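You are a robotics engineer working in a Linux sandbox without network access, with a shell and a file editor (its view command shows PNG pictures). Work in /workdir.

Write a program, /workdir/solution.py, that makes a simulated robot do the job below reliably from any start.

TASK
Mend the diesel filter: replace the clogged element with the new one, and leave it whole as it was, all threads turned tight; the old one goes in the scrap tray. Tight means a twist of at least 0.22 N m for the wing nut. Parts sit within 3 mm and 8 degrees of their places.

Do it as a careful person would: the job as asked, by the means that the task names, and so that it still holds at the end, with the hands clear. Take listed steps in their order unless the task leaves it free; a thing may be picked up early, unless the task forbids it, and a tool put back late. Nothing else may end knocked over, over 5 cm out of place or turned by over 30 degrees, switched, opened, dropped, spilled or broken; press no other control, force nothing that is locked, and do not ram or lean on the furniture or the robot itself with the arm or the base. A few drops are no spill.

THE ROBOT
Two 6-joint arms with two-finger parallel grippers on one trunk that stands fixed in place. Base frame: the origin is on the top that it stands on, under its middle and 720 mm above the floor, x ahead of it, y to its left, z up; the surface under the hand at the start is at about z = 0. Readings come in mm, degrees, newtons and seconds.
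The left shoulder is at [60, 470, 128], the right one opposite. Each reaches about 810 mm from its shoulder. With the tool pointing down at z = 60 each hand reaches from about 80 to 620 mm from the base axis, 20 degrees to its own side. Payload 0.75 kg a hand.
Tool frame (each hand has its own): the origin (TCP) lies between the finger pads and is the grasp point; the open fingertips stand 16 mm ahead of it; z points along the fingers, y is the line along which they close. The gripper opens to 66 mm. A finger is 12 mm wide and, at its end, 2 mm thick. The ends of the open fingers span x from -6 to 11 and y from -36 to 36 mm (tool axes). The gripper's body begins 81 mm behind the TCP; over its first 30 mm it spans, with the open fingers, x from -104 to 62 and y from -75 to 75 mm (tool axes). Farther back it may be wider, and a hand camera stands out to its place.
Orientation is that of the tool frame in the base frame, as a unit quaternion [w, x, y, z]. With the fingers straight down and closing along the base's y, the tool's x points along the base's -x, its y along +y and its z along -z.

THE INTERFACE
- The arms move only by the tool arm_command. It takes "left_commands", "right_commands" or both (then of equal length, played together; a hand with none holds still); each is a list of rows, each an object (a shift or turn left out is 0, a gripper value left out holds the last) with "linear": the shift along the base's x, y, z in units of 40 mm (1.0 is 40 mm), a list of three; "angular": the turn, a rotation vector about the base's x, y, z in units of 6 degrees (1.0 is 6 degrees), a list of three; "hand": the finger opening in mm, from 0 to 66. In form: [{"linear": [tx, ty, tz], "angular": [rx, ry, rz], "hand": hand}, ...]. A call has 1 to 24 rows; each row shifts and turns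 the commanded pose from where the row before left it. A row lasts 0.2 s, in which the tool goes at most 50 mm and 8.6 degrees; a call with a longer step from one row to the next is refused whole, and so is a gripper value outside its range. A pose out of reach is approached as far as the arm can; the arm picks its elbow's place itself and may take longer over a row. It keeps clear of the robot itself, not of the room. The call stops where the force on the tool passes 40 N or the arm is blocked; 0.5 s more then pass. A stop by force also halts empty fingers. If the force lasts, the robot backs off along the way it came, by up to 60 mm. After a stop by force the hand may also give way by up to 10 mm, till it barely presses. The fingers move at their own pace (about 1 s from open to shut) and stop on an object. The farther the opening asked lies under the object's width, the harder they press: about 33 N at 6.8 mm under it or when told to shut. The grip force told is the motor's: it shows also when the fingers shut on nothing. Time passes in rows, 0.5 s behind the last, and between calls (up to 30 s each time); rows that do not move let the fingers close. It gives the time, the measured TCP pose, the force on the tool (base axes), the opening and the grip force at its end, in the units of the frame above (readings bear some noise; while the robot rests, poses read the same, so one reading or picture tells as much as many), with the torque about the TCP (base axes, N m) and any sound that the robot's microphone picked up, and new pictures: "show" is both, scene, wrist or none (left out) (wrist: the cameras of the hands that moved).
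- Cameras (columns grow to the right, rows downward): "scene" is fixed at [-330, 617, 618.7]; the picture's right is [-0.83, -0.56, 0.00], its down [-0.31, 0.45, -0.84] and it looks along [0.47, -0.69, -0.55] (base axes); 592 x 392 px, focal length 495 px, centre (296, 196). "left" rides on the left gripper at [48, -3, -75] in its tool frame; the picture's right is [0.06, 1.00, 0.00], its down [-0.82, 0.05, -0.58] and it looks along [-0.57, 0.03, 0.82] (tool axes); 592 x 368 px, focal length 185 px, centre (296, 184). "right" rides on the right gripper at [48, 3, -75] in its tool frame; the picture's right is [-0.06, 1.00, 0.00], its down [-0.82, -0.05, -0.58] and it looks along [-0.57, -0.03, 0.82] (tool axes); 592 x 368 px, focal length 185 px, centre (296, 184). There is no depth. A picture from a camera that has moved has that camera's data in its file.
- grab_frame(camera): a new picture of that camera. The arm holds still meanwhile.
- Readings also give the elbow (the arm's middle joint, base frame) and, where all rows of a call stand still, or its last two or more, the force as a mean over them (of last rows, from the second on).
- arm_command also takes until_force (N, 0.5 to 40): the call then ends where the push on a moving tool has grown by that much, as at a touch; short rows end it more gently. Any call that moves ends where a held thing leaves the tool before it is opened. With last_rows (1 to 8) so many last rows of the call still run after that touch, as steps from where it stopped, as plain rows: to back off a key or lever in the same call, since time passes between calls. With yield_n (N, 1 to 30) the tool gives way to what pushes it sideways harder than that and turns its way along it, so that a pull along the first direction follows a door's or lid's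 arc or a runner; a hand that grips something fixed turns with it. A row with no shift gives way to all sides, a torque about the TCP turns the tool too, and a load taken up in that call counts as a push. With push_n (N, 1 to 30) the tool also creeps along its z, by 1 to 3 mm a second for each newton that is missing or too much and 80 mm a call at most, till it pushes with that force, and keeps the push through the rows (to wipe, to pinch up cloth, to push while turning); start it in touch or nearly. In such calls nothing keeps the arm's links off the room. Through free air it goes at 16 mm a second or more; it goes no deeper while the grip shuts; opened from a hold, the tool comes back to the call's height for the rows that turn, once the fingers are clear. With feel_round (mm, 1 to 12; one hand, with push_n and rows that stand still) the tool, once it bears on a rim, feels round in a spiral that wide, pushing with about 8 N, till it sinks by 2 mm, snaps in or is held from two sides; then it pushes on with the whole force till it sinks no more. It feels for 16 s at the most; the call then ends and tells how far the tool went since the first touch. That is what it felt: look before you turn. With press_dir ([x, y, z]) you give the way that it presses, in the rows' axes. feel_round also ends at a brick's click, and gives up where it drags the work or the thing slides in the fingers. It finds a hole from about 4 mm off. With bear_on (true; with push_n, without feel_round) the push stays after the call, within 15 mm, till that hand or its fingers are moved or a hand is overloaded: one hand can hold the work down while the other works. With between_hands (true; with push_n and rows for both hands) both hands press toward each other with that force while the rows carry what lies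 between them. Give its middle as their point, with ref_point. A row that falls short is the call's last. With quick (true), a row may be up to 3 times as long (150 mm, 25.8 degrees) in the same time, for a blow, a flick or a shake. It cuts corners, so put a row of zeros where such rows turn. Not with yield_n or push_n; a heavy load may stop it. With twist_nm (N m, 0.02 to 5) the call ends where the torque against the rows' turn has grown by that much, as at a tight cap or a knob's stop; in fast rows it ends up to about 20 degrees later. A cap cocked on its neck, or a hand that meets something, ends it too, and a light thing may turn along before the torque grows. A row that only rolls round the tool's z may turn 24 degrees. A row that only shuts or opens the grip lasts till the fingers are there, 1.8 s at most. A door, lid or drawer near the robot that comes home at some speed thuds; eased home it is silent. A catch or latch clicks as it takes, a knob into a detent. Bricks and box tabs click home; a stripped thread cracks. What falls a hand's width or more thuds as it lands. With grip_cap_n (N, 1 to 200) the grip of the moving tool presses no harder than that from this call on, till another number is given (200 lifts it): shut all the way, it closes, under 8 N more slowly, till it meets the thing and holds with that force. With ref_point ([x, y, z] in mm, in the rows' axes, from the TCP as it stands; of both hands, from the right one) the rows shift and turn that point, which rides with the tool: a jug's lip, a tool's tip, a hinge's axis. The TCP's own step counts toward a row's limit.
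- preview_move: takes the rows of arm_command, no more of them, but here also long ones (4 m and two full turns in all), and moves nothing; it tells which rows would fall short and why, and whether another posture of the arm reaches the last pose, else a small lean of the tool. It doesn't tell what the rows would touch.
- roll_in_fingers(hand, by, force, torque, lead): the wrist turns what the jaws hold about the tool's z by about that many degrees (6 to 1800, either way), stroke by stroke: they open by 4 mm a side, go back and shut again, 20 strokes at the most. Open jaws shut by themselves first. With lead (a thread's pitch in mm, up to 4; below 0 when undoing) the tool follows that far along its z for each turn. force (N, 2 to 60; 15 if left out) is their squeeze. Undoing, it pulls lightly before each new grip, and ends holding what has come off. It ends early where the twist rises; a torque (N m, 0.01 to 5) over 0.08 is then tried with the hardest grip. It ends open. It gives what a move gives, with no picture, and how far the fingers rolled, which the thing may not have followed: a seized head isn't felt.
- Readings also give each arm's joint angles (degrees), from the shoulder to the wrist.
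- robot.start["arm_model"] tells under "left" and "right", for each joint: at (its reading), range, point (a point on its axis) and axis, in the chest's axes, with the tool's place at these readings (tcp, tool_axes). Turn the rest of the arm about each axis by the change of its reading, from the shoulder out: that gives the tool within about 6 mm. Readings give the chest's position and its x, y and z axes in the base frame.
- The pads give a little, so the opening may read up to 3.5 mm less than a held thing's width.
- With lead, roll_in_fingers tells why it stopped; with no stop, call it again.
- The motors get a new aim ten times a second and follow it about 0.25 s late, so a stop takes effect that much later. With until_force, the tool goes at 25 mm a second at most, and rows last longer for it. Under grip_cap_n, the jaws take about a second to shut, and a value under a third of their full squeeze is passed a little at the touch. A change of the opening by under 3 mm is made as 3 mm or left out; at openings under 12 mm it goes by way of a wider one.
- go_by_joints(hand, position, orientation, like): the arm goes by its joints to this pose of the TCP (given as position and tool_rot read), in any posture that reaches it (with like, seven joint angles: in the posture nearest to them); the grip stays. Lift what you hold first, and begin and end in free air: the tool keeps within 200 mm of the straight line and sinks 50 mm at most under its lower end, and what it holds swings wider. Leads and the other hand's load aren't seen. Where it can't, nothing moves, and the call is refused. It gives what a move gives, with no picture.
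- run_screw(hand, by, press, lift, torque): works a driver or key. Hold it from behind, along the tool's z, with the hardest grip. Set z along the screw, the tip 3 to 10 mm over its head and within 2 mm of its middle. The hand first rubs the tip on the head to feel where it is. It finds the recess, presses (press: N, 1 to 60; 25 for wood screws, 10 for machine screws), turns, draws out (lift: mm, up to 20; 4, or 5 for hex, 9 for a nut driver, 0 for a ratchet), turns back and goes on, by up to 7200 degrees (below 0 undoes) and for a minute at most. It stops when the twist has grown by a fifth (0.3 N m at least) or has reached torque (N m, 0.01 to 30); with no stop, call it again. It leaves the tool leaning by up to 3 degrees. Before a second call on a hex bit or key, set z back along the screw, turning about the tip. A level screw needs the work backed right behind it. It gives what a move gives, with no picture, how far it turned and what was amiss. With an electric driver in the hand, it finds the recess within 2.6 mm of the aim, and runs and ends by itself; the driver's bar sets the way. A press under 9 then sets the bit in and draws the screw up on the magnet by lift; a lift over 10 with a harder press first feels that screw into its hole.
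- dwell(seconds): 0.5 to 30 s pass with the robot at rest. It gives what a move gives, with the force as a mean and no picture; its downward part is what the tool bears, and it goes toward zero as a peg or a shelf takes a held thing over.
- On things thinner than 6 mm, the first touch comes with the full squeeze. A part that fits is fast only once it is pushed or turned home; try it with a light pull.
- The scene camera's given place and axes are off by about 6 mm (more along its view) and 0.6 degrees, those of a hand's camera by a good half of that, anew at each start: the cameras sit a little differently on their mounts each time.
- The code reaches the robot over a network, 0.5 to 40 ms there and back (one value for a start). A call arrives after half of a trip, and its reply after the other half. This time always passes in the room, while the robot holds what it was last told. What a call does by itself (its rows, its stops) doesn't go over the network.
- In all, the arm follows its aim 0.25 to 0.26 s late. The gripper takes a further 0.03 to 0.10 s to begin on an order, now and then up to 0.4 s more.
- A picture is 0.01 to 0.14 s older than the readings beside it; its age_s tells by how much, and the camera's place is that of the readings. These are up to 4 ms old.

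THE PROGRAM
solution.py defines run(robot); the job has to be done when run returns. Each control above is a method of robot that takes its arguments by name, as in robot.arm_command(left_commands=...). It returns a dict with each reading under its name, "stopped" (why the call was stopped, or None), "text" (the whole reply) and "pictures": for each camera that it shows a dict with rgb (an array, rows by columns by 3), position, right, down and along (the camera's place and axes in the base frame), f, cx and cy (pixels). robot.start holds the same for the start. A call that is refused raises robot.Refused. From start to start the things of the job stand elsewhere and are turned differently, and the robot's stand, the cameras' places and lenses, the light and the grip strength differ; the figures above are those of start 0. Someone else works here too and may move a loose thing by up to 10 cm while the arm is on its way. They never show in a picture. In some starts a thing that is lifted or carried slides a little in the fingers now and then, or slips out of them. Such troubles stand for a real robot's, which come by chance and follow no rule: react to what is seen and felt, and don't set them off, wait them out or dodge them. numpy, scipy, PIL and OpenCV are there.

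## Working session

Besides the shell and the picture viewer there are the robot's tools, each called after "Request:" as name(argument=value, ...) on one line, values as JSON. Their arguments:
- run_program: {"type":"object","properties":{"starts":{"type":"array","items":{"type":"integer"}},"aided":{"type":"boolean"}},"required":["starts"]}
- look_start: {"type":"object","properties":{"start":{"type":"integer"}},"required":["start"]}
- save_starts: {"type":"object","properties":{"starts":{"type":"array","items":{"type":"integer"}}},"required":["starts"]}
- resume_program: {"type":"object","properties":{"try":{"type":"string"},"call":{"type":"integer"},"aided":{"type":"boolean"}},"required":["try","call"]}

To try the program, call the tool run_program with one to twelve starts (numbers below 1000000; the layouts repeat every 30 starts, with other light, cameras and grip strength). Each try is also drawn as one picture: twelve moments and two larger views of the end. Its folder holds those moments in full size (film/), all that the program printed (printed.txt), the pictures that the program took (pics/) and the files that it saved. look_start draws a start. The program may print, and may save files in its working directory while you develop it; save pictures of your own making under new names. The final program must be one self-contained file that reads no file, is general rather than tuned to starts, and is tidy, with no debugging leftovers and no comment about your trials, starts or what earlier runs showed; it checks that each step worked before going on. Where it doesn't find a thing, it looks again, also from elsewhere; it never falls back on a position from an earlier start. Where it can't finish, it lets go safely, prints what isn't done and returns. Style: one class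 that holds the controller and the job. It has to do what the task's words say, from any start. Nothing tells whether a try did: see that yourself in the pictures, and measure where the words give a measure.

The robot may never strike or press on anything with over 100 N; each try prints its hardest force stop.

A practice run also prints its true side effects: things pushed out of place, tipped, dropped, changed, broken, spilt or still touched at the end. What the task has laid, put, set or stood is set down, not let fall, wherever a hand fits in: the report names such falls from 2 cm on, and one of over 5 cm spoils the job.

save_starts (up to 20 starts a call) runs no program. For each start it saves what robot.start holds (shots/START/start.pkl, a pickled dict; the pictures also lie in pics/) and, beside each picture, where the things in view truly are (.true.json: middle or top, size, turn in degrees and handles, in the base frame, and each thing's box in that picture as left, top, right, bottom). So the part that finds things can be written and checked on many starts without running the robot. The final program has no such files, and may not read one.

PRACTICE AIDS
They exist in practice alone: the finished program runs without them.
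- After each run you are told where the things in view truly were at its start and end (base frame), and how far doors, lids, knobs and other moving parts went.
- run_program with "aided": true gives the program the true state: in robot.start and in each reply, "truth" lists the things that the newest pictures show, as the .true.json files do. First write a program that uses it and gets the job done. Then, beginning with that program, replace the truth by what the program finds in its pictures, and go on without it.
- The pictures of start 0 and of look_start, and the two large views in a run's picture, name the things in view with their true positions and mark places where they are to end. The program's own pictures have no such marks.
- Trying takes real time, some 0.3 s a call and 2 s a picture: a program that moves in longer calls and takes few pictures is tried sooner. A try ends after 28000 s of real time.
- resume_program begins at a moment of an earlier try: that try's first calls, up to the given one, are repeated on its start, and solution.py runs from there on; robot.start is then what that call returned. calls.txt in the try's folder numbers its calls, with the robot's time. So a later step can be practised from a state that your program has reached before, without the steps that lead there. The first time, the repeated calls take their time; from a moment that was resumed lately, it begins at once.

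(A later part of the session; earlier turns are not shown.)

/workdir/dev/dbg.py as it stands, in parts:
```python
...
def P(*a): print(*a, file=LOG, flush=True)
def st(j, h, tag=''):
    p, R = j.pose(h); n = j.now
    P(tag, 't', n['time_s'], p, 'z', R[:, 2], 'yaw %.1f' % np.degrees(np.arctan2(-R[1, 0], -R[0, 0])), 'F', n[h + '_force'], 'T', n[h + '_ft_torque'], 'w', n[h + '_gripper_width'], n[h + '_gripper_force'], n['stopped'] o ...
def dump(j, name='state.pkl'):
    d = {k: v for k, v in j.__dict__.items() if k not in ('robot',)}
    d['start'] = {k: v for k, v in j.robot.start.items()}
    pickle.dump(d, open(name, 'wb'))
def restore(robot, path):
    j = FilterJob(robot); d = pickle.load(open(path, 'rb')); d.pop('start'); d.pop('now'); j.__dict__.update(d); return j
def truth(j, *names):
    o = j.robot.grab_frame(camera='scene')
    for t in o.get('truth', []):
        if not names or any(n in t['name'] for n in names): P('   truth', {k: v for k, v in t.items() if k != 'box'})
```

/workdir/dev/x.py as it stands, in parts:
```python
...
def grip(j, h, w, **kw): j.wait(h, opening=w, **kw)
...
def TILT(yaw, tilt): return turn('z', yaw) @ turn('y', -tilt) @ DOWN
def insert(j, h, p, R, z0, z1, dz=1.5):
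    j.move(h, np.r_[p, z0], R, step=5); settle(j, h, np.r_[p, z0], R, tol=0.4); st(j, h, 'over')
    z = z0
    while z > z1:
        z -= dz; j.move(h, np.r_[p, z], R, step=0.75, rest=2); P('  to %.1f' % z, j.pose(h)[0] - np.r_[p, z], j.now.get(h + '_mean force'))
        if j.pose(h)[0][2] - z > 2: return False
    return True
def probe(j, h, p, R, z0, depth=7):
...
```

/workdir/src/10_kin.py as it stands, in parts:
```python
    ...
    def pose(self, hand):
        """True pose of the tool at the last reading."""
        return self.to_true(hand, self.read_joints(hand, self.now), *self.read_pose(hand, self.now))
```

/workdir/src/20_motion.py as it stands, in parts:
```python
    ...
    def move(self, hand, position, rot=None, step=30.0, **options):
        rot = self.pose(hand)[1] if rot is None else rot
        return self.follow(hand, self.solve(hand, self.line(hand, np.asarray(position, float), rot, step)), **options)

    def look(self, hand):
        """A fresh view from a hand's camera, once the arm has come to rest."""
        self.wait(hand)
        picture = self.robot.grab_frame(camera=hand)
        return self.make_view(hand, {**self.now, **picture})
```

```bash
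cd /workdir && cat src/30_calib.py src/40_fit.py src/50_find.py src/60_job.py
```

```text
    # ------------------------------------------------------------------ pictures and calibration

    def make_view(self, hand, reply):
        picture = reply['pictures'][hand]
        view = Record(hand=hand, rgb=np.asarray(picture['rgb'], np.uint8), f=float(picture['f']),
                      centre=np.array([picture['cx'], picture['cy']], float) - 0.5,
                      read_position=np.array(picture['position'], float),
                      read_rot=nearest_rotation(np.array([picture[k] for k in ('right', 'down', 'along')]).T),
                      joints=self.read_joints(hand, reply), read_tool=self.read_pose(hand, reply),
                      width=float(reply[hand + '_gripper_width']), features=None)
        self.place_view(view)
        return view

    def place_view(self, view):
        """Give a view its true camera and tool poses by the present calibration."""
        errors = self.arms[view.hand].errors
        position, rot = self.to_true(view.hand, view.joints, view.read_position, view.read_rot)
        view.position, view.rot = position + rot @ errors[6:9], rot @ from_vector(errors[9:])
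        view.tcp, view.tool_rot = self.to_true(view.hand, view.joints, *view.read_tool)

    @staticmethod
    def project(view, points):
        local = (np.asarray(points, float) - view.position) @ view.rot
        return view.f * local[..., :2] / np.maximum(local[..., 2:], 1e-3) + view.centre

    @staticmethod
    def rays(view, pixels):
        flat = (np.asarray(pixels, float) - view.centre) / view.f
        return np.concatenate([flat, np.ones(flat.shape[:-1] + (1,))], -1) @ view.rot.T

    def on_level(self, view, pixels, z):
        rays = self.rays(view, pixels)
        return view.position + rays * ((z - view.position[2]) / rays[..., 2:])

    @staticmethod
    def plan_to_picture(view, corner, scale, z):
        """Homography from a plan (columns along x, rows along y, at height z) to the picture."""
        lens = np.array([[view.f, 0, view.centre[0]], [0, view.f, view.centre[1]], [0, 0, 1]])
        origin = np.array([corner[0], corner[1], z]) - view.position
        return lens @ view.rot.T @ np.column_stack([[scale, 0, 0], [0, scale, 0], origin])

    def plan(self, view, image, corner, scale, size, z):
        """An image of the view redrawn as seen from straight above, at height z."""
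        return cv2.warpPerspective(image, self.plan_to_picture(view, corner, scale, z), tuple(size),
                                   flags=cv2.INTER_LINEAR | cv2.WARP_INVERSE_MAP)

    def clear_of_fingers(self, view):
        """Mask of the picture that the hand's own fingers do not cover."""
        height, width = view.rgb.shape[:2]
        mask = np.full((height, width), 255, np.uint8)
        mask[:2], mask[:, :2], mask[:, -2:] = 0, 0, 0
        for side in (-1, 1):
            tip = view.centre[0] + side * (1.85 * view.width / 2 - 12)
            edge = view.centre[0] + side * width / 2
            outline = [(tip, 130), (tip + side * 120, 156), (edge, 156), (edge, height), (tip + side * 40, height),
                       (tip, 190)]
            cv2.fillPoly(mask, [np.array(outline, np.int32)], 0)
        mask[height - 50:] = 0
        return mask

    def table_features(self, view):
        """Marks of the table's pattern: their pixels and their descriptors, taken from a plan view."""
        scale, size = 1.25, (520, 520)
        corner = self.on_level(view, view.centre - [0, 80], 0)[:2] - scale * np.array(size) / 2
        grey = cv2.cvtColor(view.rgb, cv2.COLOR_RGB2GRAY)
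        to_picture = self.plan_to_picture(view, corner, scale, 0)
        flat = cv2.warpPerspective(grey, to_picture, size, flags=cv2.INTER_CUBIC | cv2.WARP_INVERSE_MAP)
        mask = cv2.erode(self.plan(view, self.clear_of_fingers(view), corner, scale, size, 0), np.ones((7, 7)))
        marks, descriptors = cv2.SIFT_create(1500, contrastThreshold=0.008).detectAndCompute(flat, mask)
        if len(marks) < 20:
            return None
        spots = np.array([mark.pt for mark in marks])
        return Record(xy=spots * scale + corner, pixels=cv2.perspectiveTransform(spots[None], to_picture)[0],
                      descriptors=descriptors)

    def match_views(self, a, b):
        """Pixel pairs of table marks that both views show."""
        first, second = a.features, b.features
        found = cv2.BFMatcher().knnMatch(first.descriptors, second.descriptors, k=2)
        pairs = np.array([(m.queryIdx, m.trainIdx) for m, other in found if m.distance < 0.75 * other.distance])
        if len(pairs) >= 15:
            pairs = pairs[np.linalg.norm(first.xy[pairs[:, 0]] - second.xy[pairs[:, 1]], axis=1) < 110]
        if len(pairs) < 15:
            return None
        _, good = cv2.findHomography(first.xy[pairs[:, 0]], second.xy[pairs[:, 1]], cv2.RANSAC, 1.5)
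        pairs = pairs[good[:, 0] > 0]
        return (a, b, first.pixels[pairs[:, 0]], second.pixels[pairs[:, 1]]) if len(pairs) >= 15 else None

    def add_to_survey(self, view):
        view.features = self.table_features(view)
        if view.features is not None:
            self.matches += [m for m in (self.match_views(other, view) for other in self.survey) if m]
            self.survey.append(view)

    def view_jacobian(self, view):
        """How the camera's position and axes (mm, radians) follow its arm's twelve errors."""
        tcp, _, jacobian = self.forward(view.hand, view.joints + self.arms[view.hand].errors[:6])
        out = np.zeros((6, 12))
        out[3:, :6] = np.radians(jacobian[3:])
        out[:3, :6] = jacobian[:3] + np.cross(out[3:, :6].T, view.position - tcp).T
        out[:3, 6:9], out[3:, 9:] = view.rot, np.radians(view.rot)
        return out

    def transfer(self, a, b, pixels_a, pixels_b):
        """Miss in view b of table points seen in view a, and its Jacobian by both camera poses."""
        ground = self.on_level(a, pixels_a, 0)
        from_a, from_b = ground - a.position, ground - b.position
        local = from_b @ b.rot
        lens = np.zeros((len(local), 2, 3))
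        lens[:, 0, 0] = lens[:, 1, 1] = b.f / local[:, 2]
        lens[:, :, 2] = -b.f * local[:, :2] / local[:, 2:] ** 2
        lens = lens @ b.rot.T
        slide = lens @ (np.eye(3) - (from_a / from_a[:, 2:])[:, :, None] * UP)
        jacobian = np.concatenate([slide, -slide @ skew(from_a), -lens, lens @ skew(from_b)], 2)
        return self.project(b, ground) - pixels_b, jacobian

    def calibrate(self):
        """Fit both arms' joint offsets and camera mounts so that all views agree on a flat table."""
        hands = list(self.arms)
        index = {id(view): i for i, view in enumerate(self.survey)}
        count = len(self.survey)
        spread = np.r_[np.tile([0.7, 0.7, 0.7, 3, 3, 3, 3, 3, 4, 0.4, 0.4, 0.4], 2),
                       np.tile([0.15] * 3 + [0.0004] * 3, count)]
        state = np.r_[self.arms[hands[0]].errors, self.arms[hands[1]].errors, np.zeros(6 * count)]
        for round_ in range(24):
            chain = np.zeros((6 * count, len(state)))
            chain[:, 24:] = np.eye(6 * count)
            for i, view in enumerate(self.survey):
                self.place_view(view)
                own = state[24 + 6 * i:30 + 6 * i]
                view.position, view.rot = view.position + own[:3], from_vector(np.degrees(own[3:])) @ view.rot
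                first = 12 * hands.index(view.hand)
                chain[6 * i:6 * i + 6, first:first + 12] = self.view_jacobian(view)
            normal, slope, misses = np.zeros((6 * count, 6 * count)), np.zeros(6 * count), []
            for a, b, pixels_a, pixels_b in self.matches:
                miss, jacobian = self.transfer(a, b, pixels_a, pixels_b)
                size = np.linalg.norm(miss, axis=1)
                weight = 1 / (1 + (size / max(0.4, 30 * 0.7 ** round_)) ** 2) / 0.5
                rows = (jacobian * weight[:, None, None]).reshape(-1, 12)
                slots = np.r_[6 * index[id(a)] + np.arange(6), 6 * index[id(b)] + np.arange(6)]
                normal[np.ix_(slots, slots)] += rows.T @ rows
                slope[slots] += rows.T @ (miss * weight[:, None]).ravel()
                misses.append(size)
            state -= np.linalg.solve(chain.T @ normal @ chain + np.diag(spread ** -2),
                                     chain.T @ slope + state * spread ** -2)
            for i, hand in enumerate(hands):
                self.arms[hand].errors = state[12 * i:12 * i + 12].copy()
        for view in self.survey:
            self.place_view(view)
        return float(np.median(np.concatenate(misses)))

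    # ------------------------------------------------------------------ fitting outlines

    @staticmethod
    def across(axis):
        """Two unit vectors square to an axis and to each other."""
        first = np.cross(axis, [0, 1, 0] if abs(axis[1]) < 0.9 else [1, 0, 0])
        first /= np.linalg.norm(first)
        return first, np.cross(axis, first)

    def ring(self, view, centre, radius, axis=UP, span=(0, 180), count=36):
        """Points of a circle and points just outside them; span counts from the side facing the camera."""
        near = view.position - centre
        near = near - axis * (near @ axis)
        near = near / np.linalg.norm(near)
        angles = np.radians(np.linspace(span[0], span[1], count + 1)[1::2])
        angles = np.r_[angles, -angles][:, None]
        outward = np.cos(angles) * near + np.sin(angles) * np.cross(axis, near)
        return centre + radius * outward, np.cross(axis, outward), outward

    def flanks(self, view, centre, radius, low, high, axis=UP, count=12):
        """Points of the two side outlines of a cylinder, from low to high along its axis."""
        near = view.position - centre
        near = near - axis * (near @ axis)
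        angle = np.arccos(min(0.99, radius / np.linalg.norm(near))) * np.repeat([1, -1], count)[:, None]
        near = near / np.linalg.norm(near)
        outward = np.cos(angle) * near + np.sin(angle) * np.cross(axis, near)
        points = centre + radius * outward + np.tile(np.linspace(low, high, count), 2)[:, None] * axis
        return points, np.tile(axis, (2 * count, 1)), outward

    @staticmethod
    def sample(image, pixels):
        pixels = np.asarray(pixels, np.float32)
        return cv2.remap(image, pixels[..., 0], pixels[..., 1], cv2.INTER_LINEAR, borderMode=cv2.BORDER_REPLICATE)

    def find_edges(self, view, image, contour, reach, mask):
        """For each contour point the nearest strong edge across it: pixel, normal and strength.

        A one-channel image has to fall from inside to outside; in a colour image any change counts.
        """
        points, along, outward = contour
        pixels = self.project(view, points)
        normals = (self.project(view, points + 0.1 * along) - pixels)[:, ::-1] * [1, -1]
        normals /= np.linalg.norm(normals, axis=1, keepdims=True) + 1e-12
        normals *= np.sign(np.sum(normals * (self.project(view, points + 0.1 * outward) - pixels), 1))[:, None]
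        offsets = np.arange(-reach - 1, reach + 1.01, 0.25)
        lines = pixels[:, None] + offsets[:, None] * normals[:, None]
        sideways = normals[:, None, ::-1] * [0.7, -0.7]
        values = sum(self.sample(image, lines + k * sideways) for k in (-1, 0, 1)) / 3
        fall = values[:, :-6] - values[:, 6:]
        fall = np.maximum(fall, 0) if fall.ndim == 2 else np.linalg.norm(fall, axis=2)
        offsets = offsets[3:-3]
        best = np.clip(np.argmax(fall * np.exp(-0.5 * (offsets / reach) ** 2), 1), 1, len(offsets) - 2)
        rows = np.arange(len(best))
        for _ in range(3):
            best = np.clip(best + np.sign(fall[rows, best + 1] - fall[rows, best - 1]).astype(int)
                           * (np.maximum(fall[rows, best + 1], fall[rows, best - 1]) > fall[rows, best]),
                           1, len(offsets) - 2)
        before, peak, after = fall[rows, best - 1], fall[rows, best], fall[rows, best + 1]
        shift = offsets[best] + 0.25 * np.clip(0.5 * (after - before) / (2 * peak - before - after + 1e-9), -1, 1)
        height, width = image.shape[:2]
        usable = (pixels > 2).all(1) & (pixels < [width - 3, height - 3]).all(1) & (peak >= np.maximum(before, after))
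        if mask is not None:
            usable &= self.sample(mask, pixels[None])[0] > 200
        return pixels + shift[:, None] * normals, normals, peak * usable

    def fit_outline(self, views, outline, guess, spread, reaches=(5, 3, 2), masked=True):
        """Fit the numbers of a model to edges in the views.

        outline(view, numbers) lists (image, contour) pairs. Gives the numbers and the share of the
        visible contour that lies on an edge.
        """
        guess, spread = np.array(guess, float), np.array(spread, float)
        numbers, share = guess.copy(), 0.0
        for reach in reaches:
            edges = [self.find_edges(view, image, contour, reach, self.clear_of_fingers(view) if masked else None)
                     for view in views for image, contour in outline(view, numbers)]
            targets, normals, strength = (np.concatenate(part) for part in zip(*edges))
            if np.count_nonzero(strength) < 8:
                return guess, 0.0
            weight = np.minimum(1, strength / np.percentile(strength[strength > 0], 60))

            def misses(trial):
                pixels = [self.project(view, contour[0]) for view in views for _, contour in outline(view, trial)]
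                return np.sum((np.concatenate(pixels) - targets) * normals, 1)

            slopes = np.column_stack([(misses(numbers + 0.01 * step) - misses(numbers)) / 0.01
                                      for step in np.diag(spread)])
            miss, step = misses(numbers), np.zeros(len(guess))
            for scale in np.geomspace(reach, max(0.5, reach / 5), 8):
                trust = (weight / (1 + ((miss + slopes @ step) / scale) ** 2) / 0.5) ** 2
                step = -np.linalg.solve(slopes.T * trust @ slopes + np.eye(len(guess)),
                                        slopes.T * trust @ miss + (numbers - guess) / spread)
            numbers = numbers + step * spread
            seen = strength > 0
            share = float(np.mean(np.abs(miss + slopes @ step)[seen] < 1))
            self.last_edges = targets[seen & (weight > 0.3)]
        return numbers, share

    def stack(self, views, image_of, corner, scale, size, z):
        """Mean of the views' images, each redrawn from above at height z, and how many show each spot."""
        total, count = 0, 0
        for view in views:
            seen = self.plan(view, self.clear_of_fingers(view), corner, scale, size, z) > 250
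            flat = self.plan(view, image_of(view), corner, scale, size, z)
            total = total + flat * (seen if flat.ndim == 2 else seen[..., None])
            count = count + seen
        return total / np.maximum(count if np.ndim(total) == 2 else count[..., None], 1), count

    # ------------------------------------------------------------------ colours

    def colour(self, view):
        """The view's picture with the camera's colour cast taken out and the table at about 1."""
        if not hasattr(view, 'colour'):
            view.colour = view.rgb.astype(np.float32) / self.white[view.hand].astype(np.float32)
        return view.colour

    def green(self, view):
        red, green, blue = cv2.split(self.colour(view))
        return (green - np.maximum(red, blue)) / (green + 0.15)

    def brass(self, view):
        red, green, blue = cv2.split(self.colour(view))
        return (np.minimum(red, green) - blue - np.maximum(0, green - red) * 2) / (green + 0.25)

    def copper(self, view):
        red, green, blue = cv2.split(self.colour(view))
        return (red - green) / (red + 0.25)

    def set_white(self, hand):
        """The table's colour in a hand's pictures."""
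        pixels = np.concatenate([self.sample(view.rgb, view.features.pixels[None])[0]
                                 for view in self.survey if view.hand == hand]).astype(float)
        level = np.median(pixels.mean(1))
        bright = pixels[(pixels.mean(1) > 0.7 * level) & (pixels.max(1) < 250)]
        self.white[hand] = level * np.median(bright / bright.mean(1, keepdims=True), 0)

    # ------------------------------------------------------------------ finding the things

    def cover_outline(self, view, top, axis=UP):
        """Outline of the cover whose neck ends at the point top."""
        return [(self.green(view), self.flanks(view, top, 29, -80, -16, axis)),
                (self.green(view), self.ring(view, top - 14 * axis, 29, axis, (85, 115), 8))]

    def find_filter(self):
        """The filter's axis, from the green cover in the survey's views."""
        corner, scale, size = np.array([40, -220]), 2.0, (180, 220)
        green, _ = self.stack(self.survey, lambda view: np.clip(self.green(view) * 5, 0, 1), corner, scale, size, 120)
        disc = cv2.circle(np.zeros((27, 27), np.float32), (13, 13), 13, 1, -1)
        score = cv2.filter2D(green.astype(np.float32), -1, disc / disc.sum())
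        if score.max() < 0.5:
            return None
        spot = corner + scale * np.array(np.unravel_index(score.argmax(), score.shape)[::-1])
        return self.fit_outline(self.survey, lambda view, xy: self.cover_outline(view, np.r_[xy, 134]),
                                spot, [10, 10], (8, 5, 3, 2))[0]

    def wing_direction(self, views, base):
        """Heading of the wings of the nut that stands upright with its foot at base."""
        headings = np.arange(0, 180.0, 1)
        along = np.stack([np.cos(np.radians(headings)), np.sin(np.radians(headings)), 0 * headings], 1)
        spots = np.array([(side * r, z) for side in (-1, 1) for r, z in ((13, 13), (16, 16), (19, 18), (20, 20))])
        points = base + along[:, None] * spots[:, :1] + UP * spots[:, 1:]
        score = sum(np.clip(self.sample(self.brass(view), self.project(view, points)), 0, 0.4).mean(1)
                    for view in views) / len(views)
        swing = np.sum(np.maximum(0, score - 0.7 * score.max()) * np.exp(2j * np.radians(headings)))
        return np.degrees(np.angle(swing)) / 2, score.max()

    # ------------------------------------------------------------------ the job

    def stand_by(self, hand):
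        position, _ = self.pose(hand)
        if position[2] < 200:
            self.move(hand, [position[0], position[1], 200])
        self.move(hand, [240, SIDE[hand] * 300, 300], DOWN)

    def survey_table(self):
        """Look over the table with both hands and calibrate them by the pictures."""
        for hand in SIDE:
            self.take_aim(hand)
            position, _ = self.pose(hand)
            self.move(hand, [position[0], position[1], max(position[2], 300)] if abs(position[1]) > 280 else position)
            self.move(hand, [240, SIDE[hand] * 300, 300], DOWN)
        for hand, side in SIDE.items():
            for x, y, z, yaw, pitch, roll in ((170, 160, 270, 0, 0, 0), (170, 70, 215, 65, 0, 0),
                                              (170, 70, 215, -65, 0, 0), (150, 50, 215, 0, 0, -14),
                                              (100, 240, 210, 0, 18, 0), (170, 250, 170, -20, 0, 8)):
                self.move(hand, [x, side * y, z], turn('x', side * roll) @ turn('z', side * yaw) @ turn('y', pitch) @ DOWN)
                self.add_to_survey(self.look(hand))
            self.stand_by(hand)
            self.set_white(hand)
        return self.calibrate()
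```

```bash
cd /workdir && cat dev/mk.sh dev/dbg.py dev/x.py dev/off.py dev/e7.py dev/mont.py
```

```text
#!/bin/bash
# usage: mk.sh experiment.py
cd /workdir; cat src/[0-9]*.py > solution.py; echo >> solution.py; cat "$@" >> solution.py; python3 -m py_compile solution.py
import pickle
np.set_printoptions(precision=2, suppress=True, linewidth=170)
LOG = open('out.txt', 'w')
def P(*a): print(*a, file=LOG, flush=True)
def st(j, h, tag=''):
    p, R = j.pose(h); n = j.now
    P(tag, 't', n['time_s'], p, 'z', R[:, 2], 'yaw %.1f' % np.degrees(np.arctan2(-R[1, 0], -R[0, 0])), 'F', n[h + '_force'], 'T', n[h + '_ft_torque'], 'w', n[h + '_gripper_width'], n[h + '_gripper_force'], n['stopped'] or '', [l for l in n['text'].split('\n') if 'sound' in l or 'heard' in l] or '')
def dump(j, name='state.pkl'):
    d = {k: v for k, v in j.__dict__.items() if k not in ('robot',)}
    d['start'] = {k: v for k, v in j.robot.start.items()}
    pickle.dump(d, open(name, 'wb'))
def restore(robot, path):
    j = FilterJob(robot); d = pickle.load(open(path, 'rb')); d.pop('start'); d.pop('now'); j.__dict__.update(d); return j
def truth(j, *names):
    o = j.robot.grab_frame(camera='scene')
    for t in o.get('truth', []):
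        if not names or any(n in t['name'] for n in names): P('   truth', {k: v for k, v in t.items() if k != 'box'})
def RZ(yaw): return turn('z', yaw) @ DOWN
def settle(j, h, p, R, tol=0.5, n=5):
    p = np.array(p, float)
    for k in range(n):
        q, Q = j.pose(h)
        if np.linalg.norm((q - p)[:2]) < tol and abs(q[2] - p[2]) < 1.2: break
        j.move(h, p, R)
def spin(j, h, p0, p1, y0, y1, step=8, **kw):
    n = int(np.ceil(abs(y1 - y0) / step))
    return j.follow(h, j.solve(h, [(p0 + (p1 - p0) * k / n, RZ(y0 + (y1 - y0) * k / n)) for k in range(1, n + 1)]), **kw)
def roll(j, h, by, dz=0, step=20, **kw):
    p, R = j.arms[h].aim; n = int(np.ceil(abs(by) / step))
    return j.command(h, [(p + UP * dz * k / n, R @ turn('z', -by * k / n)) for k in range(1, n + 1)], **kw)
def grip(j, h, w, **kw): j.wait(h, opening=w, **kw)
def yaw_of(j, h):
    R = j.pose(h)[1]; return np.degrees(np.arctan2(-R[1, 0], -R[0, 0]))
def lower(j, h, p, R, z0, z1, dz=1.5):
    j.move(h, np.r_[p, z0], R); settle(j, h, np.r_[p, z0], R); st(j, h, 'over')
    z = z0
    while z > z1:
        z -= dz; j.move(h, np.r_[p, z], R, step=0.75, rest=2); st(j, h, '  to %.1f' % z); P('        ', j.now.get(h + '_mean force'))
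        if j.pose(h)[0][2] - z > 1.4: break
def TILT(yaw, tilt): return turn('z', yaw) @ turn('y', -tilt) @ DOWN
def insert(j, h, p, R, z0, z1, dz=1.5):
    j.move(h, np.r_[p, z0], R, step=5); settle(j, h, np.r_[p, z0], R, tol=0.4); st(j, h, 'over')
    z = z0
    while z > z1:
        z -= dz; j.move(h, np.r_[p, z], R, step=0.75, rest=2); P('  to %.1f' % z, j.pose(h)[0] - np.r_[p, z], j.now.get(h + '_mean force'))
        if j.pose(h)[0][2] - z > 2: return False
    return True
def probe(j, h, p, R, z0, depth=7):
    j.move(h, np.r_[p, z0], R, step=5); settle(j, h, np.r_[p, z0], R, tol=0.35, n=8); a = j.pose(h)[0]
    z = z0
    while z > z0 - depth - 3:
        z -= 1.5; j.move(h, np.r_[p, z], R, step=0.75, rest=2); q = j.pose(h)[0]
        F = j.now[h + '_mean force']
        if q[2] - z > 2 or F[2] > 9: break
    P('probe', p, 'from', a, 'to', q, 'F', F, 'IN' if q[2] < z0 - depth else 'blocked')
    j.move(h, np.r_[q[:2], z0], R, step=2)
import sys,glob,pickle,time; sys.path.insert(0,'/workdir/dev')
from vis import tile,save,circle
def source(parts=None):
    fs=sorted(glob.glob('/workdir/src/[0-9]*.py'))
    return ''.join(open(f).read() for f in fs)
exec(compile(source(),'src','exec'))
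np.set_printoptions(precision=2, suppress=True, linewidth=170)
def offline(start):
    j=FilterJob.__new__(FilterJob); j.robot=Record(start=start); j.now=start
    j.arms={h:j.arm_model(h) for h in SIDE}; j.survey=[]; j.matches=[]; j.white={}
    return j
def overlay(j,v,lines,s=2,crop=None,col=(255,0,255),pts=None):
    im=cv2.resize(v.rgb,None,fx=s,fy=s,interpolation=cv2.INTER_CUBIC)
    for L in lines:
        u=(j.project(v,L)+0.5)*s-0.5
        if np.abs(u).max()<1e5: cv2.polylines(im,[np.round(u*16).astype(np.int32)],False,col,1,cv2.LINE_AA,4)
    if pts is not None:
        for p in pts: cv2.circle(im,tuple(np.round(((np.array(p)+.5)*s-.5)*16).astype(int)),16,(0,255,255),-1,cv2.LINE_AA,4)
    if crop is not None:
        c,r=crop; u=((j.project(v,c)+.5)*s).astype(int); r=int(r*s)
        im=cv2.copyMakeBorder(im,r,r,r,r,cv2.BORDER_CONSTANT); u=np.clip(u,0,[im.shape[1]-2*r,im.shape[0]-2*r]); im=im[u[1]:u[1]+2*r,u[0]:u[0]+2*r]
    return im
def scatter(x,y,c=None,size=(300,240),yr=None,title='',mark=None):
    x=np.asarray(x,float); y=np.asarray(y,float); im=np.full((size[1],size[0],3),255,np.uint8)
    xr=(x.min(),x.max()+1e-9); yr=yr or (y.min(),y.max()+1e-9)
    f=lambda a,b:(int(10+(a-xr[0])/(xr[1]-xr[0])*(size[0]-20)),int(size[1]-10-(b-yr[0])/(yr[1]-yr[0])*(size[1]-20)))
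    cv2.line(im,f(xr[0],0),f(xr[1],0),(180,180,180))
    for i in range(len(x)): cv2.circle(im,f(x[i],y[i]),2,c[i] if c is not None else (0,0,0),-1 if mark is None or mark[i] else 1)
    cv2.putText(im,'%s x%.1f..%.1f y%.1f..%.1f'%(title,*xr,*yr),(3,10),0,0.35,(0,0,0)); cv2.rectangle(im,(0,0),(size[0]-1,size[1]-1),(0,0,0))
    return im
def load(path):
    d=pickle.load(open(path,'rb')); j=FilterJob.__new__(FilterJob); j.robot=Record(start=d.pop('start')); j.__dict__.update(d); return j
def grid(im,corner,scale,step=20):
    im=np.ascontiguousarray(im.astype(np.uint8))
    for x in range(int(np.ceil(corner[0]/step))*step,int(corner[0]+im.shape[1]*scale),step):
        u=int((x-corner[0])/scale); cv2.line(im,(u,0),(u,6),(255,255,0)); cv2.putText(im,str(x),(u-10,16),0,0.3,(255,255,0))
    for y in range(int(np.ceil(corner[1]/step))*step,int(corner[1]+im.shape[0]*scale),step):
        u=int((y-corner[1])/scale); cv2.line(im,(0,u),(6,u),(255,255,0)); cv2.putText(im,str(y),(8,u+3),0,0.3,(255,255,0))
    return im
def run(robot):
    j = restore(robot, '/workdir/runs/023_start0/state.pkl'); h = 'left'; c = j.c + [0.5, 0.3]
    R = TILT(-77, 0); j.vs = []
    def L(): j.vs.append(j.look(h))
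    def down(p, R, z0, z1):
        for z in np.linspace(z0, z1, int((z0 - z1) / 15) + 2)[1:]:
            j.move(h, np.r_[p, z], R, step=3); P('   down', j.pose(h)[0] - np.r_[p, z], j.now[h + '_force'])
    insert(j, h, c, R, 197, 186); down(c, R, 186, 96); insert(j, h, c, R, 96, 85)
    grip(j, h, 60); j.move(h, np.r_[c, 185], R, step=8); L(); truth(j, 'new', 'head')
    R = TILT(-77, 12); p = np.array([250., 130])
    j.move(h, np.r_[p, 185], R, opening=34); j.move(h, np.r_[p, 45], R); j.move(h, np.r_[p, 21], R, step=4); settle(j, h, np.r_[p, 21], R); grip(j, h, 0); st(j, h, 'spring')
    j.move(h, np.r_[p, 180], R); j.move(h, np.r_[c, 180], R); L()
    insert(j, h, c, R, 167, 156); down(c, R, 156, 125); insert(j, h, c, R, 125, 115)
    grip(j, h, 34); j.move(h, np.r_[c, 185], R, step=8); L(); truth(j, 'spring', 'head')
    p = np.array([231., 299.3])
    j.move(h, np.r_[p, 185], R, opening=66); j.move(h, np.r_[p, 120], R); settle(j, h, np.r_[p, 120], R); L(); j.move(h, np.r_[p, 70], R, step=4); settle(j, h, np.r_[p, 70], R); grip(j, h, 0); st(j, h, 'cover')
    j.move(h, np.r_[p, 225], R, step=15); j.move(h, np.r_[c, 225], R, step=15); L(); truth(j, 'cover')
    down(c, R, 225, 137); L()
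    for d in ((0, 0), (1, 0), (2, 0), (-1, 0), (-2, 0), (0, 1), (0, 2), (0, -1), (0, -2)):
        probe(j, h, c + d, R, 136, 9)
    truth(j, 'cover', 'head')
    insert(j, h, c, R, 136, 104); L()
    grip(j, h, 66); j.move(h, np.r_[c, 185], R, step=8); L(); truth(j, 'cover', 'head')
    dump(j)
import sys
from PIL import Image, ImageDraw
def mont(files, out, cols=3, scale=1.0, crop=None):
    ims=[Image.open(f).convert('RGB') for f in files]
    if crop: ims=[i.crop(crop) for i in ims]
    ims=[i.resize((int(i.width*scale),int(i.height*scale)),Image.BICUBIC) for i in ims]
    w=max(i.width for i in ims); h=max(i.height for i in ims)
    W=Image.new('RGB',(w*min(cols,len(ims)),h*((len(ims)+cols-1)//cols)))
    for k,i in enumerate(ims):
        ImageDraw.Draw(i).text((3,3),files[k].split('/')[-1],fill=(255,255,0))
        W.paste(i,((k%cols)*w,(k//cols)*h))
    W.save(out)
if __name__=='__main__':
    import argparse
    a=argparse.ArgumentParser(); a.add_argument('files',nargs='+'); a.add_argument('-o',default='/tmp/m.png'); a.add_argument('-c',type=int,default=3); a.add_argument('-s',type=float,default=1); a.add_argument('--crop',default=None)
    a=a.parse_args(); mont(a.files,a.o,a.c,a.s,[int(v) for v in a.crop.split(',')] if a.crop else None)
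```

```bash
cd /workdir && ls runs/025_start0 runs/025_start0/pics | head -60; tail -5 runs/025_start0/calls.txt; tail -20 runs/025_start0/out.txt; cat dev/vis.py; cat dev/e8.py dev/e9.py | head -60
```

```text
runs/025_start0:
calls.txt
film
film.png
out.txt
pics
printed.txt
solution.py
state.pkl

runs/025_start0/pics:
404_left.json
404_left.png
433_left.json
433_left.png
434_scene.json
434_scene.png
442_left.json
442_left.png
465_left.json
465_left.png
466_scene.json
466_scene.png
474_left.json
474_left.png
482_left.json
482_left.png
483_scene.json
483_scene.png
491_left.json
491_left.png
629_scene.json
629_scene.png
652_left.json
652_left.png
656_left.json
656_left.png
657_scene.json
657_scene.png
596 676.4 s arm_command
597 678.9 s arm_command
598 679.6 s arm_command
599 679.6 s grab_frame
600 679.6 s grab_frame
  to 133.0 [-0.05  1.45 -1.6 ] [0.34, -0.44, 1.08]
  to 131.5 [-0.02  0.35 -0.98] [-0.62, 2.8, -1.52]
  to 130.0 [ 0.2  -0.84  0.45] [-0.6, 2.46, -1.17]
  to 128.5 [-0.72  0.53 -1.17] [-0.12, -0.41, 1.0]
  to 127.0 [ 0.48  0.44 -0.37] [-1.03, 3.07, -1.65]
  to 125.5 [ 0.47  0.22 -0.87] [0.48, -0.86, 0.9]
  to 124.0 [0.28 0.11 0.03] [-0.53, 1.5, -0.65]
  to 122.5 [-0.28  0.92 -0.97] [0.14, -0.46, 0.62]
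  to 121.0 [ 0.41 -0.77  0.16] [-0.78, 3.58, -1.11]
  to 119.5 [ 0.19  1.58 -1.88] [0.89, -1.09, 1.02]
  to 118.0 [ 0.4   1.08 -1.18] [-1.19, 5.21, -2.4]
  to 116.5 [-0.05 -0.89  0.17] [-0.75, 3.91, -0.8]
  to 115.0 [ 0.04  1.19 -2.37] [0.56, -1.41, 0.76]
  to 113.5 [ 0.04  0.47 -1.07] [-1.3, 5.43, -2.28]
  to 112.0 [ 0.24  1.07 -2.56] [0.25, -1.25, 1.51]
  to 110.5 [ 0.14  1.07 -0.96] [-0.4, 3.68, -1.9]
  to 109.0 [0.14 0.97 0.43] [-0.73, 5.49, 0.2]
  to 107.5 [ 0.27 -0.42  2.08] [-0.24, 4.02, 6.97]
   truth {'name': 'filter head', 'centre': [153.0, 62.0, 72.0], 'size': [160.0, 110.0, 143.0], 'yaw': -85.0, 'tilt': 0, 'foot_top_z': [0.0, 143.0]}
   truth {'name': 'filter cover', 'centre': [153.0, 61.0, 87.0], 'size': [58.0, 58.0, 94.0], 'yaw': -89.0, 'tilt': 0, 'foot_top_z': [40.0, 134.0]}
import numpy as np, cv2, json, pickle
from scipy.spatial.transform import Rotation as Rot
np.set_printoptions(precision=2, suppress=True, linewidth=160)
def rz(a): return Rot.from_euler('z', a, degrees=True).as_matrix()
def camof(p):
    R=np.array([p['right'],p['down'],p['along']],float).T
    u,_,v=np.linalg.svd(R); R=u@v
    return dict(R=R,t=np.array(p['position'],float),f=p['f'],c=np.array([p['cx'],p['cy']],float))
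def proj(c,P):
    q=(np.asarray(P,float)-c['t'])@c['R']
    return q[...,:2]/q[...,2:]*c['f']+c['c']-0.5
def load(fn):
    p=json.load(open(fn.replace('.png','.json'))); p['rgb']=cv2.imread(fn)[...,::-1].copy(); return p
def circle(c,r,z,n=48):
    a=np.linspace(0,2*np.pi,n+1); return np.stack([c[0]+r*np.cos(a),c[1]+r*np.sin(a),np.full(n+1,z)],1)
def draw(img,c,lines,s=2,col=(255,0,255)):
    im=cv2.resize(img,None,fx=s,fy=s,interpolation=cv2.INTER_CUBIC)
    for L in lines:
        u=(proj(c,L)+0.5)*s-0.5
        cv2.polylines(im,[np.round(u*16).astype(np.int32)],False,col,1,cv2.LINE_AA,4)
    return im
def tile(ims,cols):
    h=max(i.shape[0] for i in ims); w=max(i.shape[1] for i in ims)
    W=np.zeros((h*((len(ims)+cols-1)//cols),w*min(cols,len(ims)),3),np.uint8)
    for k,i in enumerate(ims): W[(k//cols)*h:(k//cols)*h+i.shape[0],(k%cols)*w:(k%cols)*w+i.shape[1]]=i
    return W
def save(im,fn='/tmp/m.png'): cv2.imwrite(fn,im[...,::-1])
def run(robot):
    j = FilterJob(robot); h = 'left'; t = T(j, h); t.R = DOWN.copy(); t.q = j.inverse(h, t.p, t.R, t.q)
    j.move('right', [280, -300, 300])
    R = lambda yaw: turn('z', yaw) @ DOWN
    c = np.array([158, 60, 200.])
    def rolls(c):
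        t.go(c, R(-90), 'roll-', ang=23); t.go(c, R(-180), 'roll-', ang=23); t.go(c, R(-90), 'roll+', ang=23); t.go(c, R(0), 'roll+', ang=23)
    t.rows([(t.p, t.R)], 'still')
    t.go(c, R(0), 'go'); rolls(c); rolls(c)
    o = robot.preview_move(left_commands=[{'linear': [0, 0, 0.1]}]); P(o['text'])
    c = np.array([200, 200, 250.])
    j.now = robot.go_by_joints(hand=h, position=list(c), orientation=[0, 0, 1, 0]); P(j.now['text'][:300])
    t.p = c; t.R = DOWN.copy(); t.q = j.inverse(h, t.p, t.R, t.q); t.show('joints'); rolls(c)
    c = np.array([230, 200, 50.])
    t.go(c, R(0), 'low'); j.command(h, [{'hand': 0}]); t.show('shut')
    for z in list(range(34, 0, -2)) + list(range(2, 40, 4)):
        t.go([230, 200, z], R(0), 'z%d' % z, rest=2); P('      ', j.now['left_position'], j.now['left_mean force'], j.pose(h)[0])
    t.go(c, R(0), 'low')
    t.go([230, 200, -10], R(0), 'touch', step=3, until_force=4); P(j.now['text'])
    t.rows([(t.p, t.R)] * 2, 'still'); P('      ', j.now['left_position'], j.now['left_mean force'])
    t.p, t.R = j.read_pose(h, j.now); t.q = j.fine_joints(h)
    t.go(t.p + [0, 0, 40], t.R, 'up'); R0 = t.R.copy(); c = t.p.copy()
    R = lambda yaw: R0 @ turn('z', -yaw)
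    rolls(c)
def run(robot):
    j = FilterJob(robot); rng = np.random.default_rng(int(abs(robot.start['left_position'][1]) * 10)); data = []
    R = lambda yaw: turn('z', yaw) @ DOWN
    ts = {}
    for h, s in SIDE.items():
        c = np.array([240, s * 300, 300.])
        j.now = robot.go_by_joints(hand=h, position=list(c), orientation=[0, 0, 1, 0])
        t = ts[h] = T(j, h); t.p = c; t.R = DOWN.copy(); t.q = j.inverse(h, t.p, t.R, t.q)
    for h, s in SIDE.items():
        t = ts[h]
        for base in ([180, 200, 260], [170, 40, 215], [200, -20, 205], [160, 120, 230], [100, 260, 170], [170, 250, 130], [50, 280, 140]):
            for rep in range(2):
                t.go([base[0], s * base[1], base[2]], turn('x', -s * rng.uniform(0, 14) * (base[1] < 100) - s * 6 * (base[1] < 0)) @ R(s * rng.uniform(-140, 30)), 'base')
                q0 = t.q.copy()
                for k in range(5):
                    d = rng.choice([-1, 1], 6); q1 = q0 + d * rng.uniform(0.8, 1.3, 6) * [0.6, 0.9, 0.9, 0.9, 0.9, 1.5]
                    q2 = q0 - d * rng.uniform(0.8, 1.3, 6) * [0.6, 0.9, 0.9, 0.9, 0.9, 1.5]
                    n = rng.choice([2, 8])
                    t.joints([(t.q + q2) / 2, q2, q2] + [q2 + (q1 - q2) * (i + 1) / n for i in range(n)], 'pt')
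                    qa = j.fine_joints(h)
                    t.rows([(t.p, t.R)] * 2, 'rest')
                    data.append(dict(h=h, qc=t.q.copy(), qa=qa, qb=j.fine_joints(h), d=d, n=n, F=j.now[h + '_force'], T=j.now[h + '_ft_torque']))
        t.go([170, s * 250, 250], DOWN); t.go([240, s * 300, 300.], DOWN)
    pickle.dump((robot.start, data), open('data.pkl', 'wb'))
```

View /workdir/start0/pics/000_scene.png

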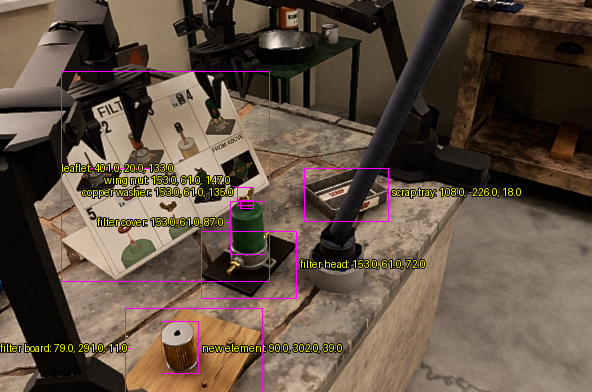

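```bash
cd /workdir && cat > dev/e7.py <<'EOF'
def run(robot):
    j = restore(robot, '/workdir/runs/025_start0/state.pkl'); h = 'left'; c = j.c + [0.5, 0.3]
    R = TILT(-77, 0); j.vs = []
    def L(): j.vs.append(j.look(h))
    def down(p, R, z0, z1):
        for z in np.linspace(z0, z1, int((z0 - z1) / 15) + 2)[1:]:
            j.move(h, np.r_[p, z], R, step=3); P('   down', j.pose(h)[0] - np.r_[p, z], j.now[h + '_force'])
    j.move(h, np.r_[c, 185], R); L()
    p = np.array([215.4, 189.6])
    j.move(h, np.r_[p, 185], R, opening=40); j.move(h, np.r_[p, 60], R); L(); down(p, R, 60, 30); L()
    insert(j, h, p, R, 24, 18); st(j, h, 'low'); L()
    grip(j, h, 0); st(j, h, 'washer'); truth(j, 'washer')
    j.move(h, np.r_[p, 40], R, step=3); L(); st(j, h, 'lifted'); truth(j, 'washer')
    j.move(h, np.r_[p, 200], R); j.move(h, np.r_[c, 200], R); L(); truth(j, 'washer')
    down(c, R, 200, 164); L()
    for d in ((0, 0), (1, 0), (2, 0), (-1, 0), (-2, 0), (0, 1), (0, 2), (0, -1), (0, -2)):
        probe(j, h, c + d, R, 161, 7); L()
    truth(j, 'washer', 'head')
    dump(j)
EOF
dev/mk.sh dev/dbg.py dev/x.py dev/e7.py
```

```text
(no output)
```

Request:
resume_program(try="025_start0", call=600, aided=true)

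```text
start 0: the program ran to its end; ended at 826 s after 148 calls; force stops 0; side effects: df washer is still touched; picture: runs/026_start0/film.png
truly, at the start (base frame, mm): filter head middle [153.0, 61.0, 72.0], turned -85.0 degrees; new element middle [90.0, 302.0, 39.0], turned -43.0 degrees; filter cover middle [153.0, 61.0, 87.0], turned -85.0 degrees; copper washer middle [153.0, 61.0, 135.0], turned -85.0 degrees; wing nut middle [153.0, 61.0, 147.0], turned -85.0 degrees; leaflet middle [401.0, 20.0, 133.0], turned -95.0 degrees; scrap tray middle [108.0, -226.0, 18.0], turned -114.0 degrees; filter board middle [79.0, 291.0, 11.0], turned -77.0 degrees; thick short bolt middle [452.0, 469.0, 11.0], turned 67.0 degrees; thin short bolt middle [478.0, 505.0, 9.0], turned 105.0 degrees
truly, at the end (base frame, mm): filter head middle [153.0, 62.0, 72.0], turned -85.0 degrees; filter cover middle [153.0, 61.0, 87.0], turned -89.0 degrees; copper washer middle [153.0, 57.0, 145.0], turned -101.0 degrees; wing nut middle [131.0, 250.0, 20.0], turned -139.0 degrees; clogged element middle [105.0, -223.0, 34.0], turned -86.0 degrees; scrap top [108.0, -226.0, 4.0], turned -114.0 degrees; leaflet middle [401.0, 20.0, 133.0], turned -95.0 degrees; scrap tray middle [108.0, -226.0, 18.0], turned -114.0 degrees; filter board middle [80.0, 290.0, 11.0], turned -77.0 degrees; pebble middle [561.0, -297.0, 4.0], turned -13.0 degrees
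```

```bash
cd /workdir && cat runs/026_start0/out.txt; ls runs/026_start0/pics; python3 dev/mont.py $(ls runs/026_start0/pics/*_left.png | head -9) -c 3 -s 1.6 --crop 150,60,442,300
```

```text
   down [ 0.53  0.31 -0.07] [0.0, -0.4, 2.8]
   down [ 0.5  -0.11  0.46] [1.2, 0.6, 3.0]
   down [0.33 0.13 0.28] [0.2, -0.6, 2.7]
over t 692.6 [215.76 189.55  23.59] z [ 0.   -0.01 -1.  ] yaw -77.3 F [0.3, -1.3, 1.7] T [0.12, 0.07, 0.03] w 39.9 0.1  
  to 22.5 [ 0.27 -0.27  0.29] [-1.8, 3.28, 0.13]
  to 21.0 [ 0.69 -1.06  0.63] [0.06, 0.4, 1.37]
  to 19.5 [ 0.59 -0.68  0.91] [0.18, 0.17, 2.27]
  to 18.0 [ 0.59 -0.59  0.82] [0.51, -1.06, 2.48]
low t 698.9 [215.99 189.01  18.82] z [ 0.   -0.01 -1.  ] yaw -77.3 F [1.3, -0.7, 2.6] T [0.11, 0.09, -0.01] w 39.9 0.0  
washer t 700.7 [215.49 189.39  17.9 ] z [ 0. -0. -1.] yaw -77.3 F [-0.7, 0.8, 1.4] T [-0.16, -0.11, 0.03] w 22.4 32.7  
   truth {'name': 'copper washer', 'centre': [210.0, 189.0, 2.0], 'size': [24.0, 24.0, 3.0], 'yaw': -85.0, 'tilt': 0, 'foot_top_z': [0.0, 3.0]}
lifted t 703.6 [215.57 189.39  39.56] z [ 0. -0. -1.] yaw -77.1 F [-0.2, -0.4, -3.9] T [-0.19, -0.03, 0.01] w 22.4 32.8  
   truth {'name': 'copper washer', 'centre': [211.0, 189.0, 23.0], 'size': [24.0, 24.0, 3.0], 'yaw': -85.0, 'tilt': 0, 'foot_top_z': [22.0, 25.0]}
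   truth {'name': 'copper washer', 'centre': [153.0, 62.0, 183.0], 'size': [24.0, 24.0, 3.0], 'yaw': -85.0, 'tilt': 0, 'foot_top_z': [181.0, 185.0]}
   down [ 0.12  0.31 -0.28] [0.2, 0.0, 1.9]
   down [ 0.25 -0.02 -0.38] [0.4, 0.1, 2.6]
   down [-0.42 -0.48 -0.06] [-0.3, -0.3, 2.1]
probe [158.04  61.31] from [158.02  61.62 160.51] to [158.34  61.28 151.74] F [-0.8, 5.56, 0.38] IN
probe [159.04  61.31] from [159.22  61.02 160.82] to [158.94  60.97 151.65] F [-0.7, -0.04, 9.15] IN
probe [160.04  61.31] from [159.94  61.02 161.33] to [158.83  60.99 151.45] F [0.58, -5.37, 5.27] IN
probe [157.04  61.31] from [157.3   61.31 161.73] to [157.62  60.98 151.73] F [-1.49, 5.74, -0.21] IN
probe [156.04  61.31] from [156.    61.11 160.42] to [157.22  61.26 151.34] F [2.51, -5.88, 2.88] IN
probe [158.04  62.31] from [158.11  62.4  160.01] to [158.13  61.98 151.44] F [-0.11, -0.92, 8.66] IN
probe [158.04  63.31] from [158.41  63.23 161.51] to [157.73  62.87 151.13] F [0.47, -3.19, 6.93] IN
probe [158.04  60.31] from [158.12  60.09 161.03] to [158.33  59.7  160.25] F [1.06, -2.98, 9.14] blocked
probe [158.04  59.31] from [158.31  59.32 160.83] to [158.14  58.2  160.28] F [0.23, -1.58, 11.98] blocked
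   truth {'name': 'filter head', 'centre': [153.0, 62.0, 72.0], 'size': [160.0, 110.0, 143.0], 'yaw': -85.0, 'tilt': 0, 'foot_top_z': [0.0, 143.0]}
   truth {'name': 'copper washer', 'centre': [153.0, 57.0, 145.0], 'size': [24.0, 24.0, 3.0], 'yaw': -101.0, 'tilt': 3, 'foot_top_z': [142.0, 147.0]}
661_scene.json
661_scene.png
664_left.json
664_left.png
668_left.json
668_left.png
673_left.json
673_left.png
683_left.json
683_left.png
685_scene.json
685_scene.png
688_left.json
688_left.png
689_scene.json
689_scene.png
693_left.json
693_left.png
694_scene.json
694_scene.png
699_left.json
699_left.png
711_left.json
711_left.png
722_left.json
722_left.png
735_left.json
735_left.png
752_left.json
752_left.png
765_left.json
765_left.png
779_left.json
779_left.png
798_left.json
798_left.png
804_left.json
804_left.png
811_left.json
811_left.png
812_scene.json
812_scene.png
```

View /tmp/m.png

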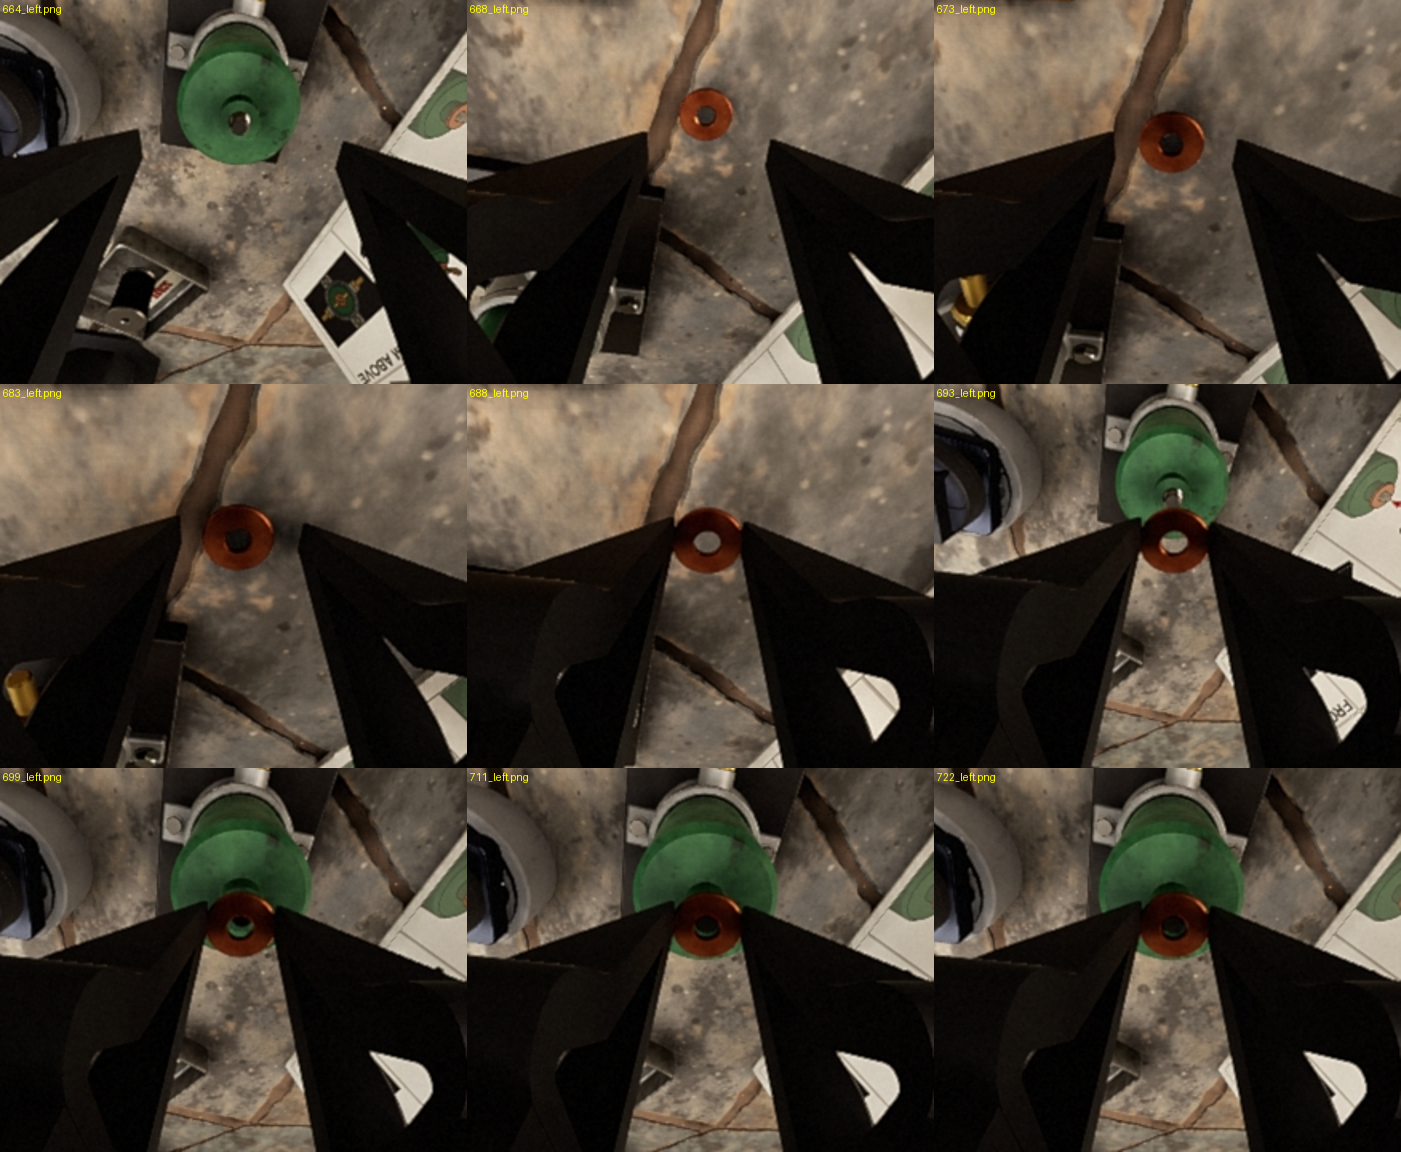

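```bash
cd /workdir && python3 dev/mont.py $(ls runs/026_start0/pics/*_left.png | tail -9) -c 3 -s 3.5 --crop 240,110,360,210; grep -n "grab_frame" runs/026_start0/calls.txt | tail -22
```

```text
599:599 679.3 s grab_frame
600:600 679.3 s grab_frame
603:603 681.1 s grab_frame
607:607 684.8 s grab_frame
612:612 689.5 s grab_frame
622:622 699.6 s grab_frame
624:624 700.7 s grab_frame
627:627 703.6 s grab_frame
628:628 703.6 s grab_frame
632:632 707.6 s grab_frame
633:633 707.6 s grab_frame
638:638 712.3 s grab_frame
650:650 725.6 s grab_frame
661:661 738.4 s grab_frame
673:673 753.7 s grab_frame
690:690 770.7 s grab_frame
702:702 784.5 s grab_frame
716:716 798.4 s grab_frame
735:735 816.5 s grab_frame
741:741 820.9 s grab_frame
747:747 825.9 s grab_frame
748:748 826.0 s grab_frame
```

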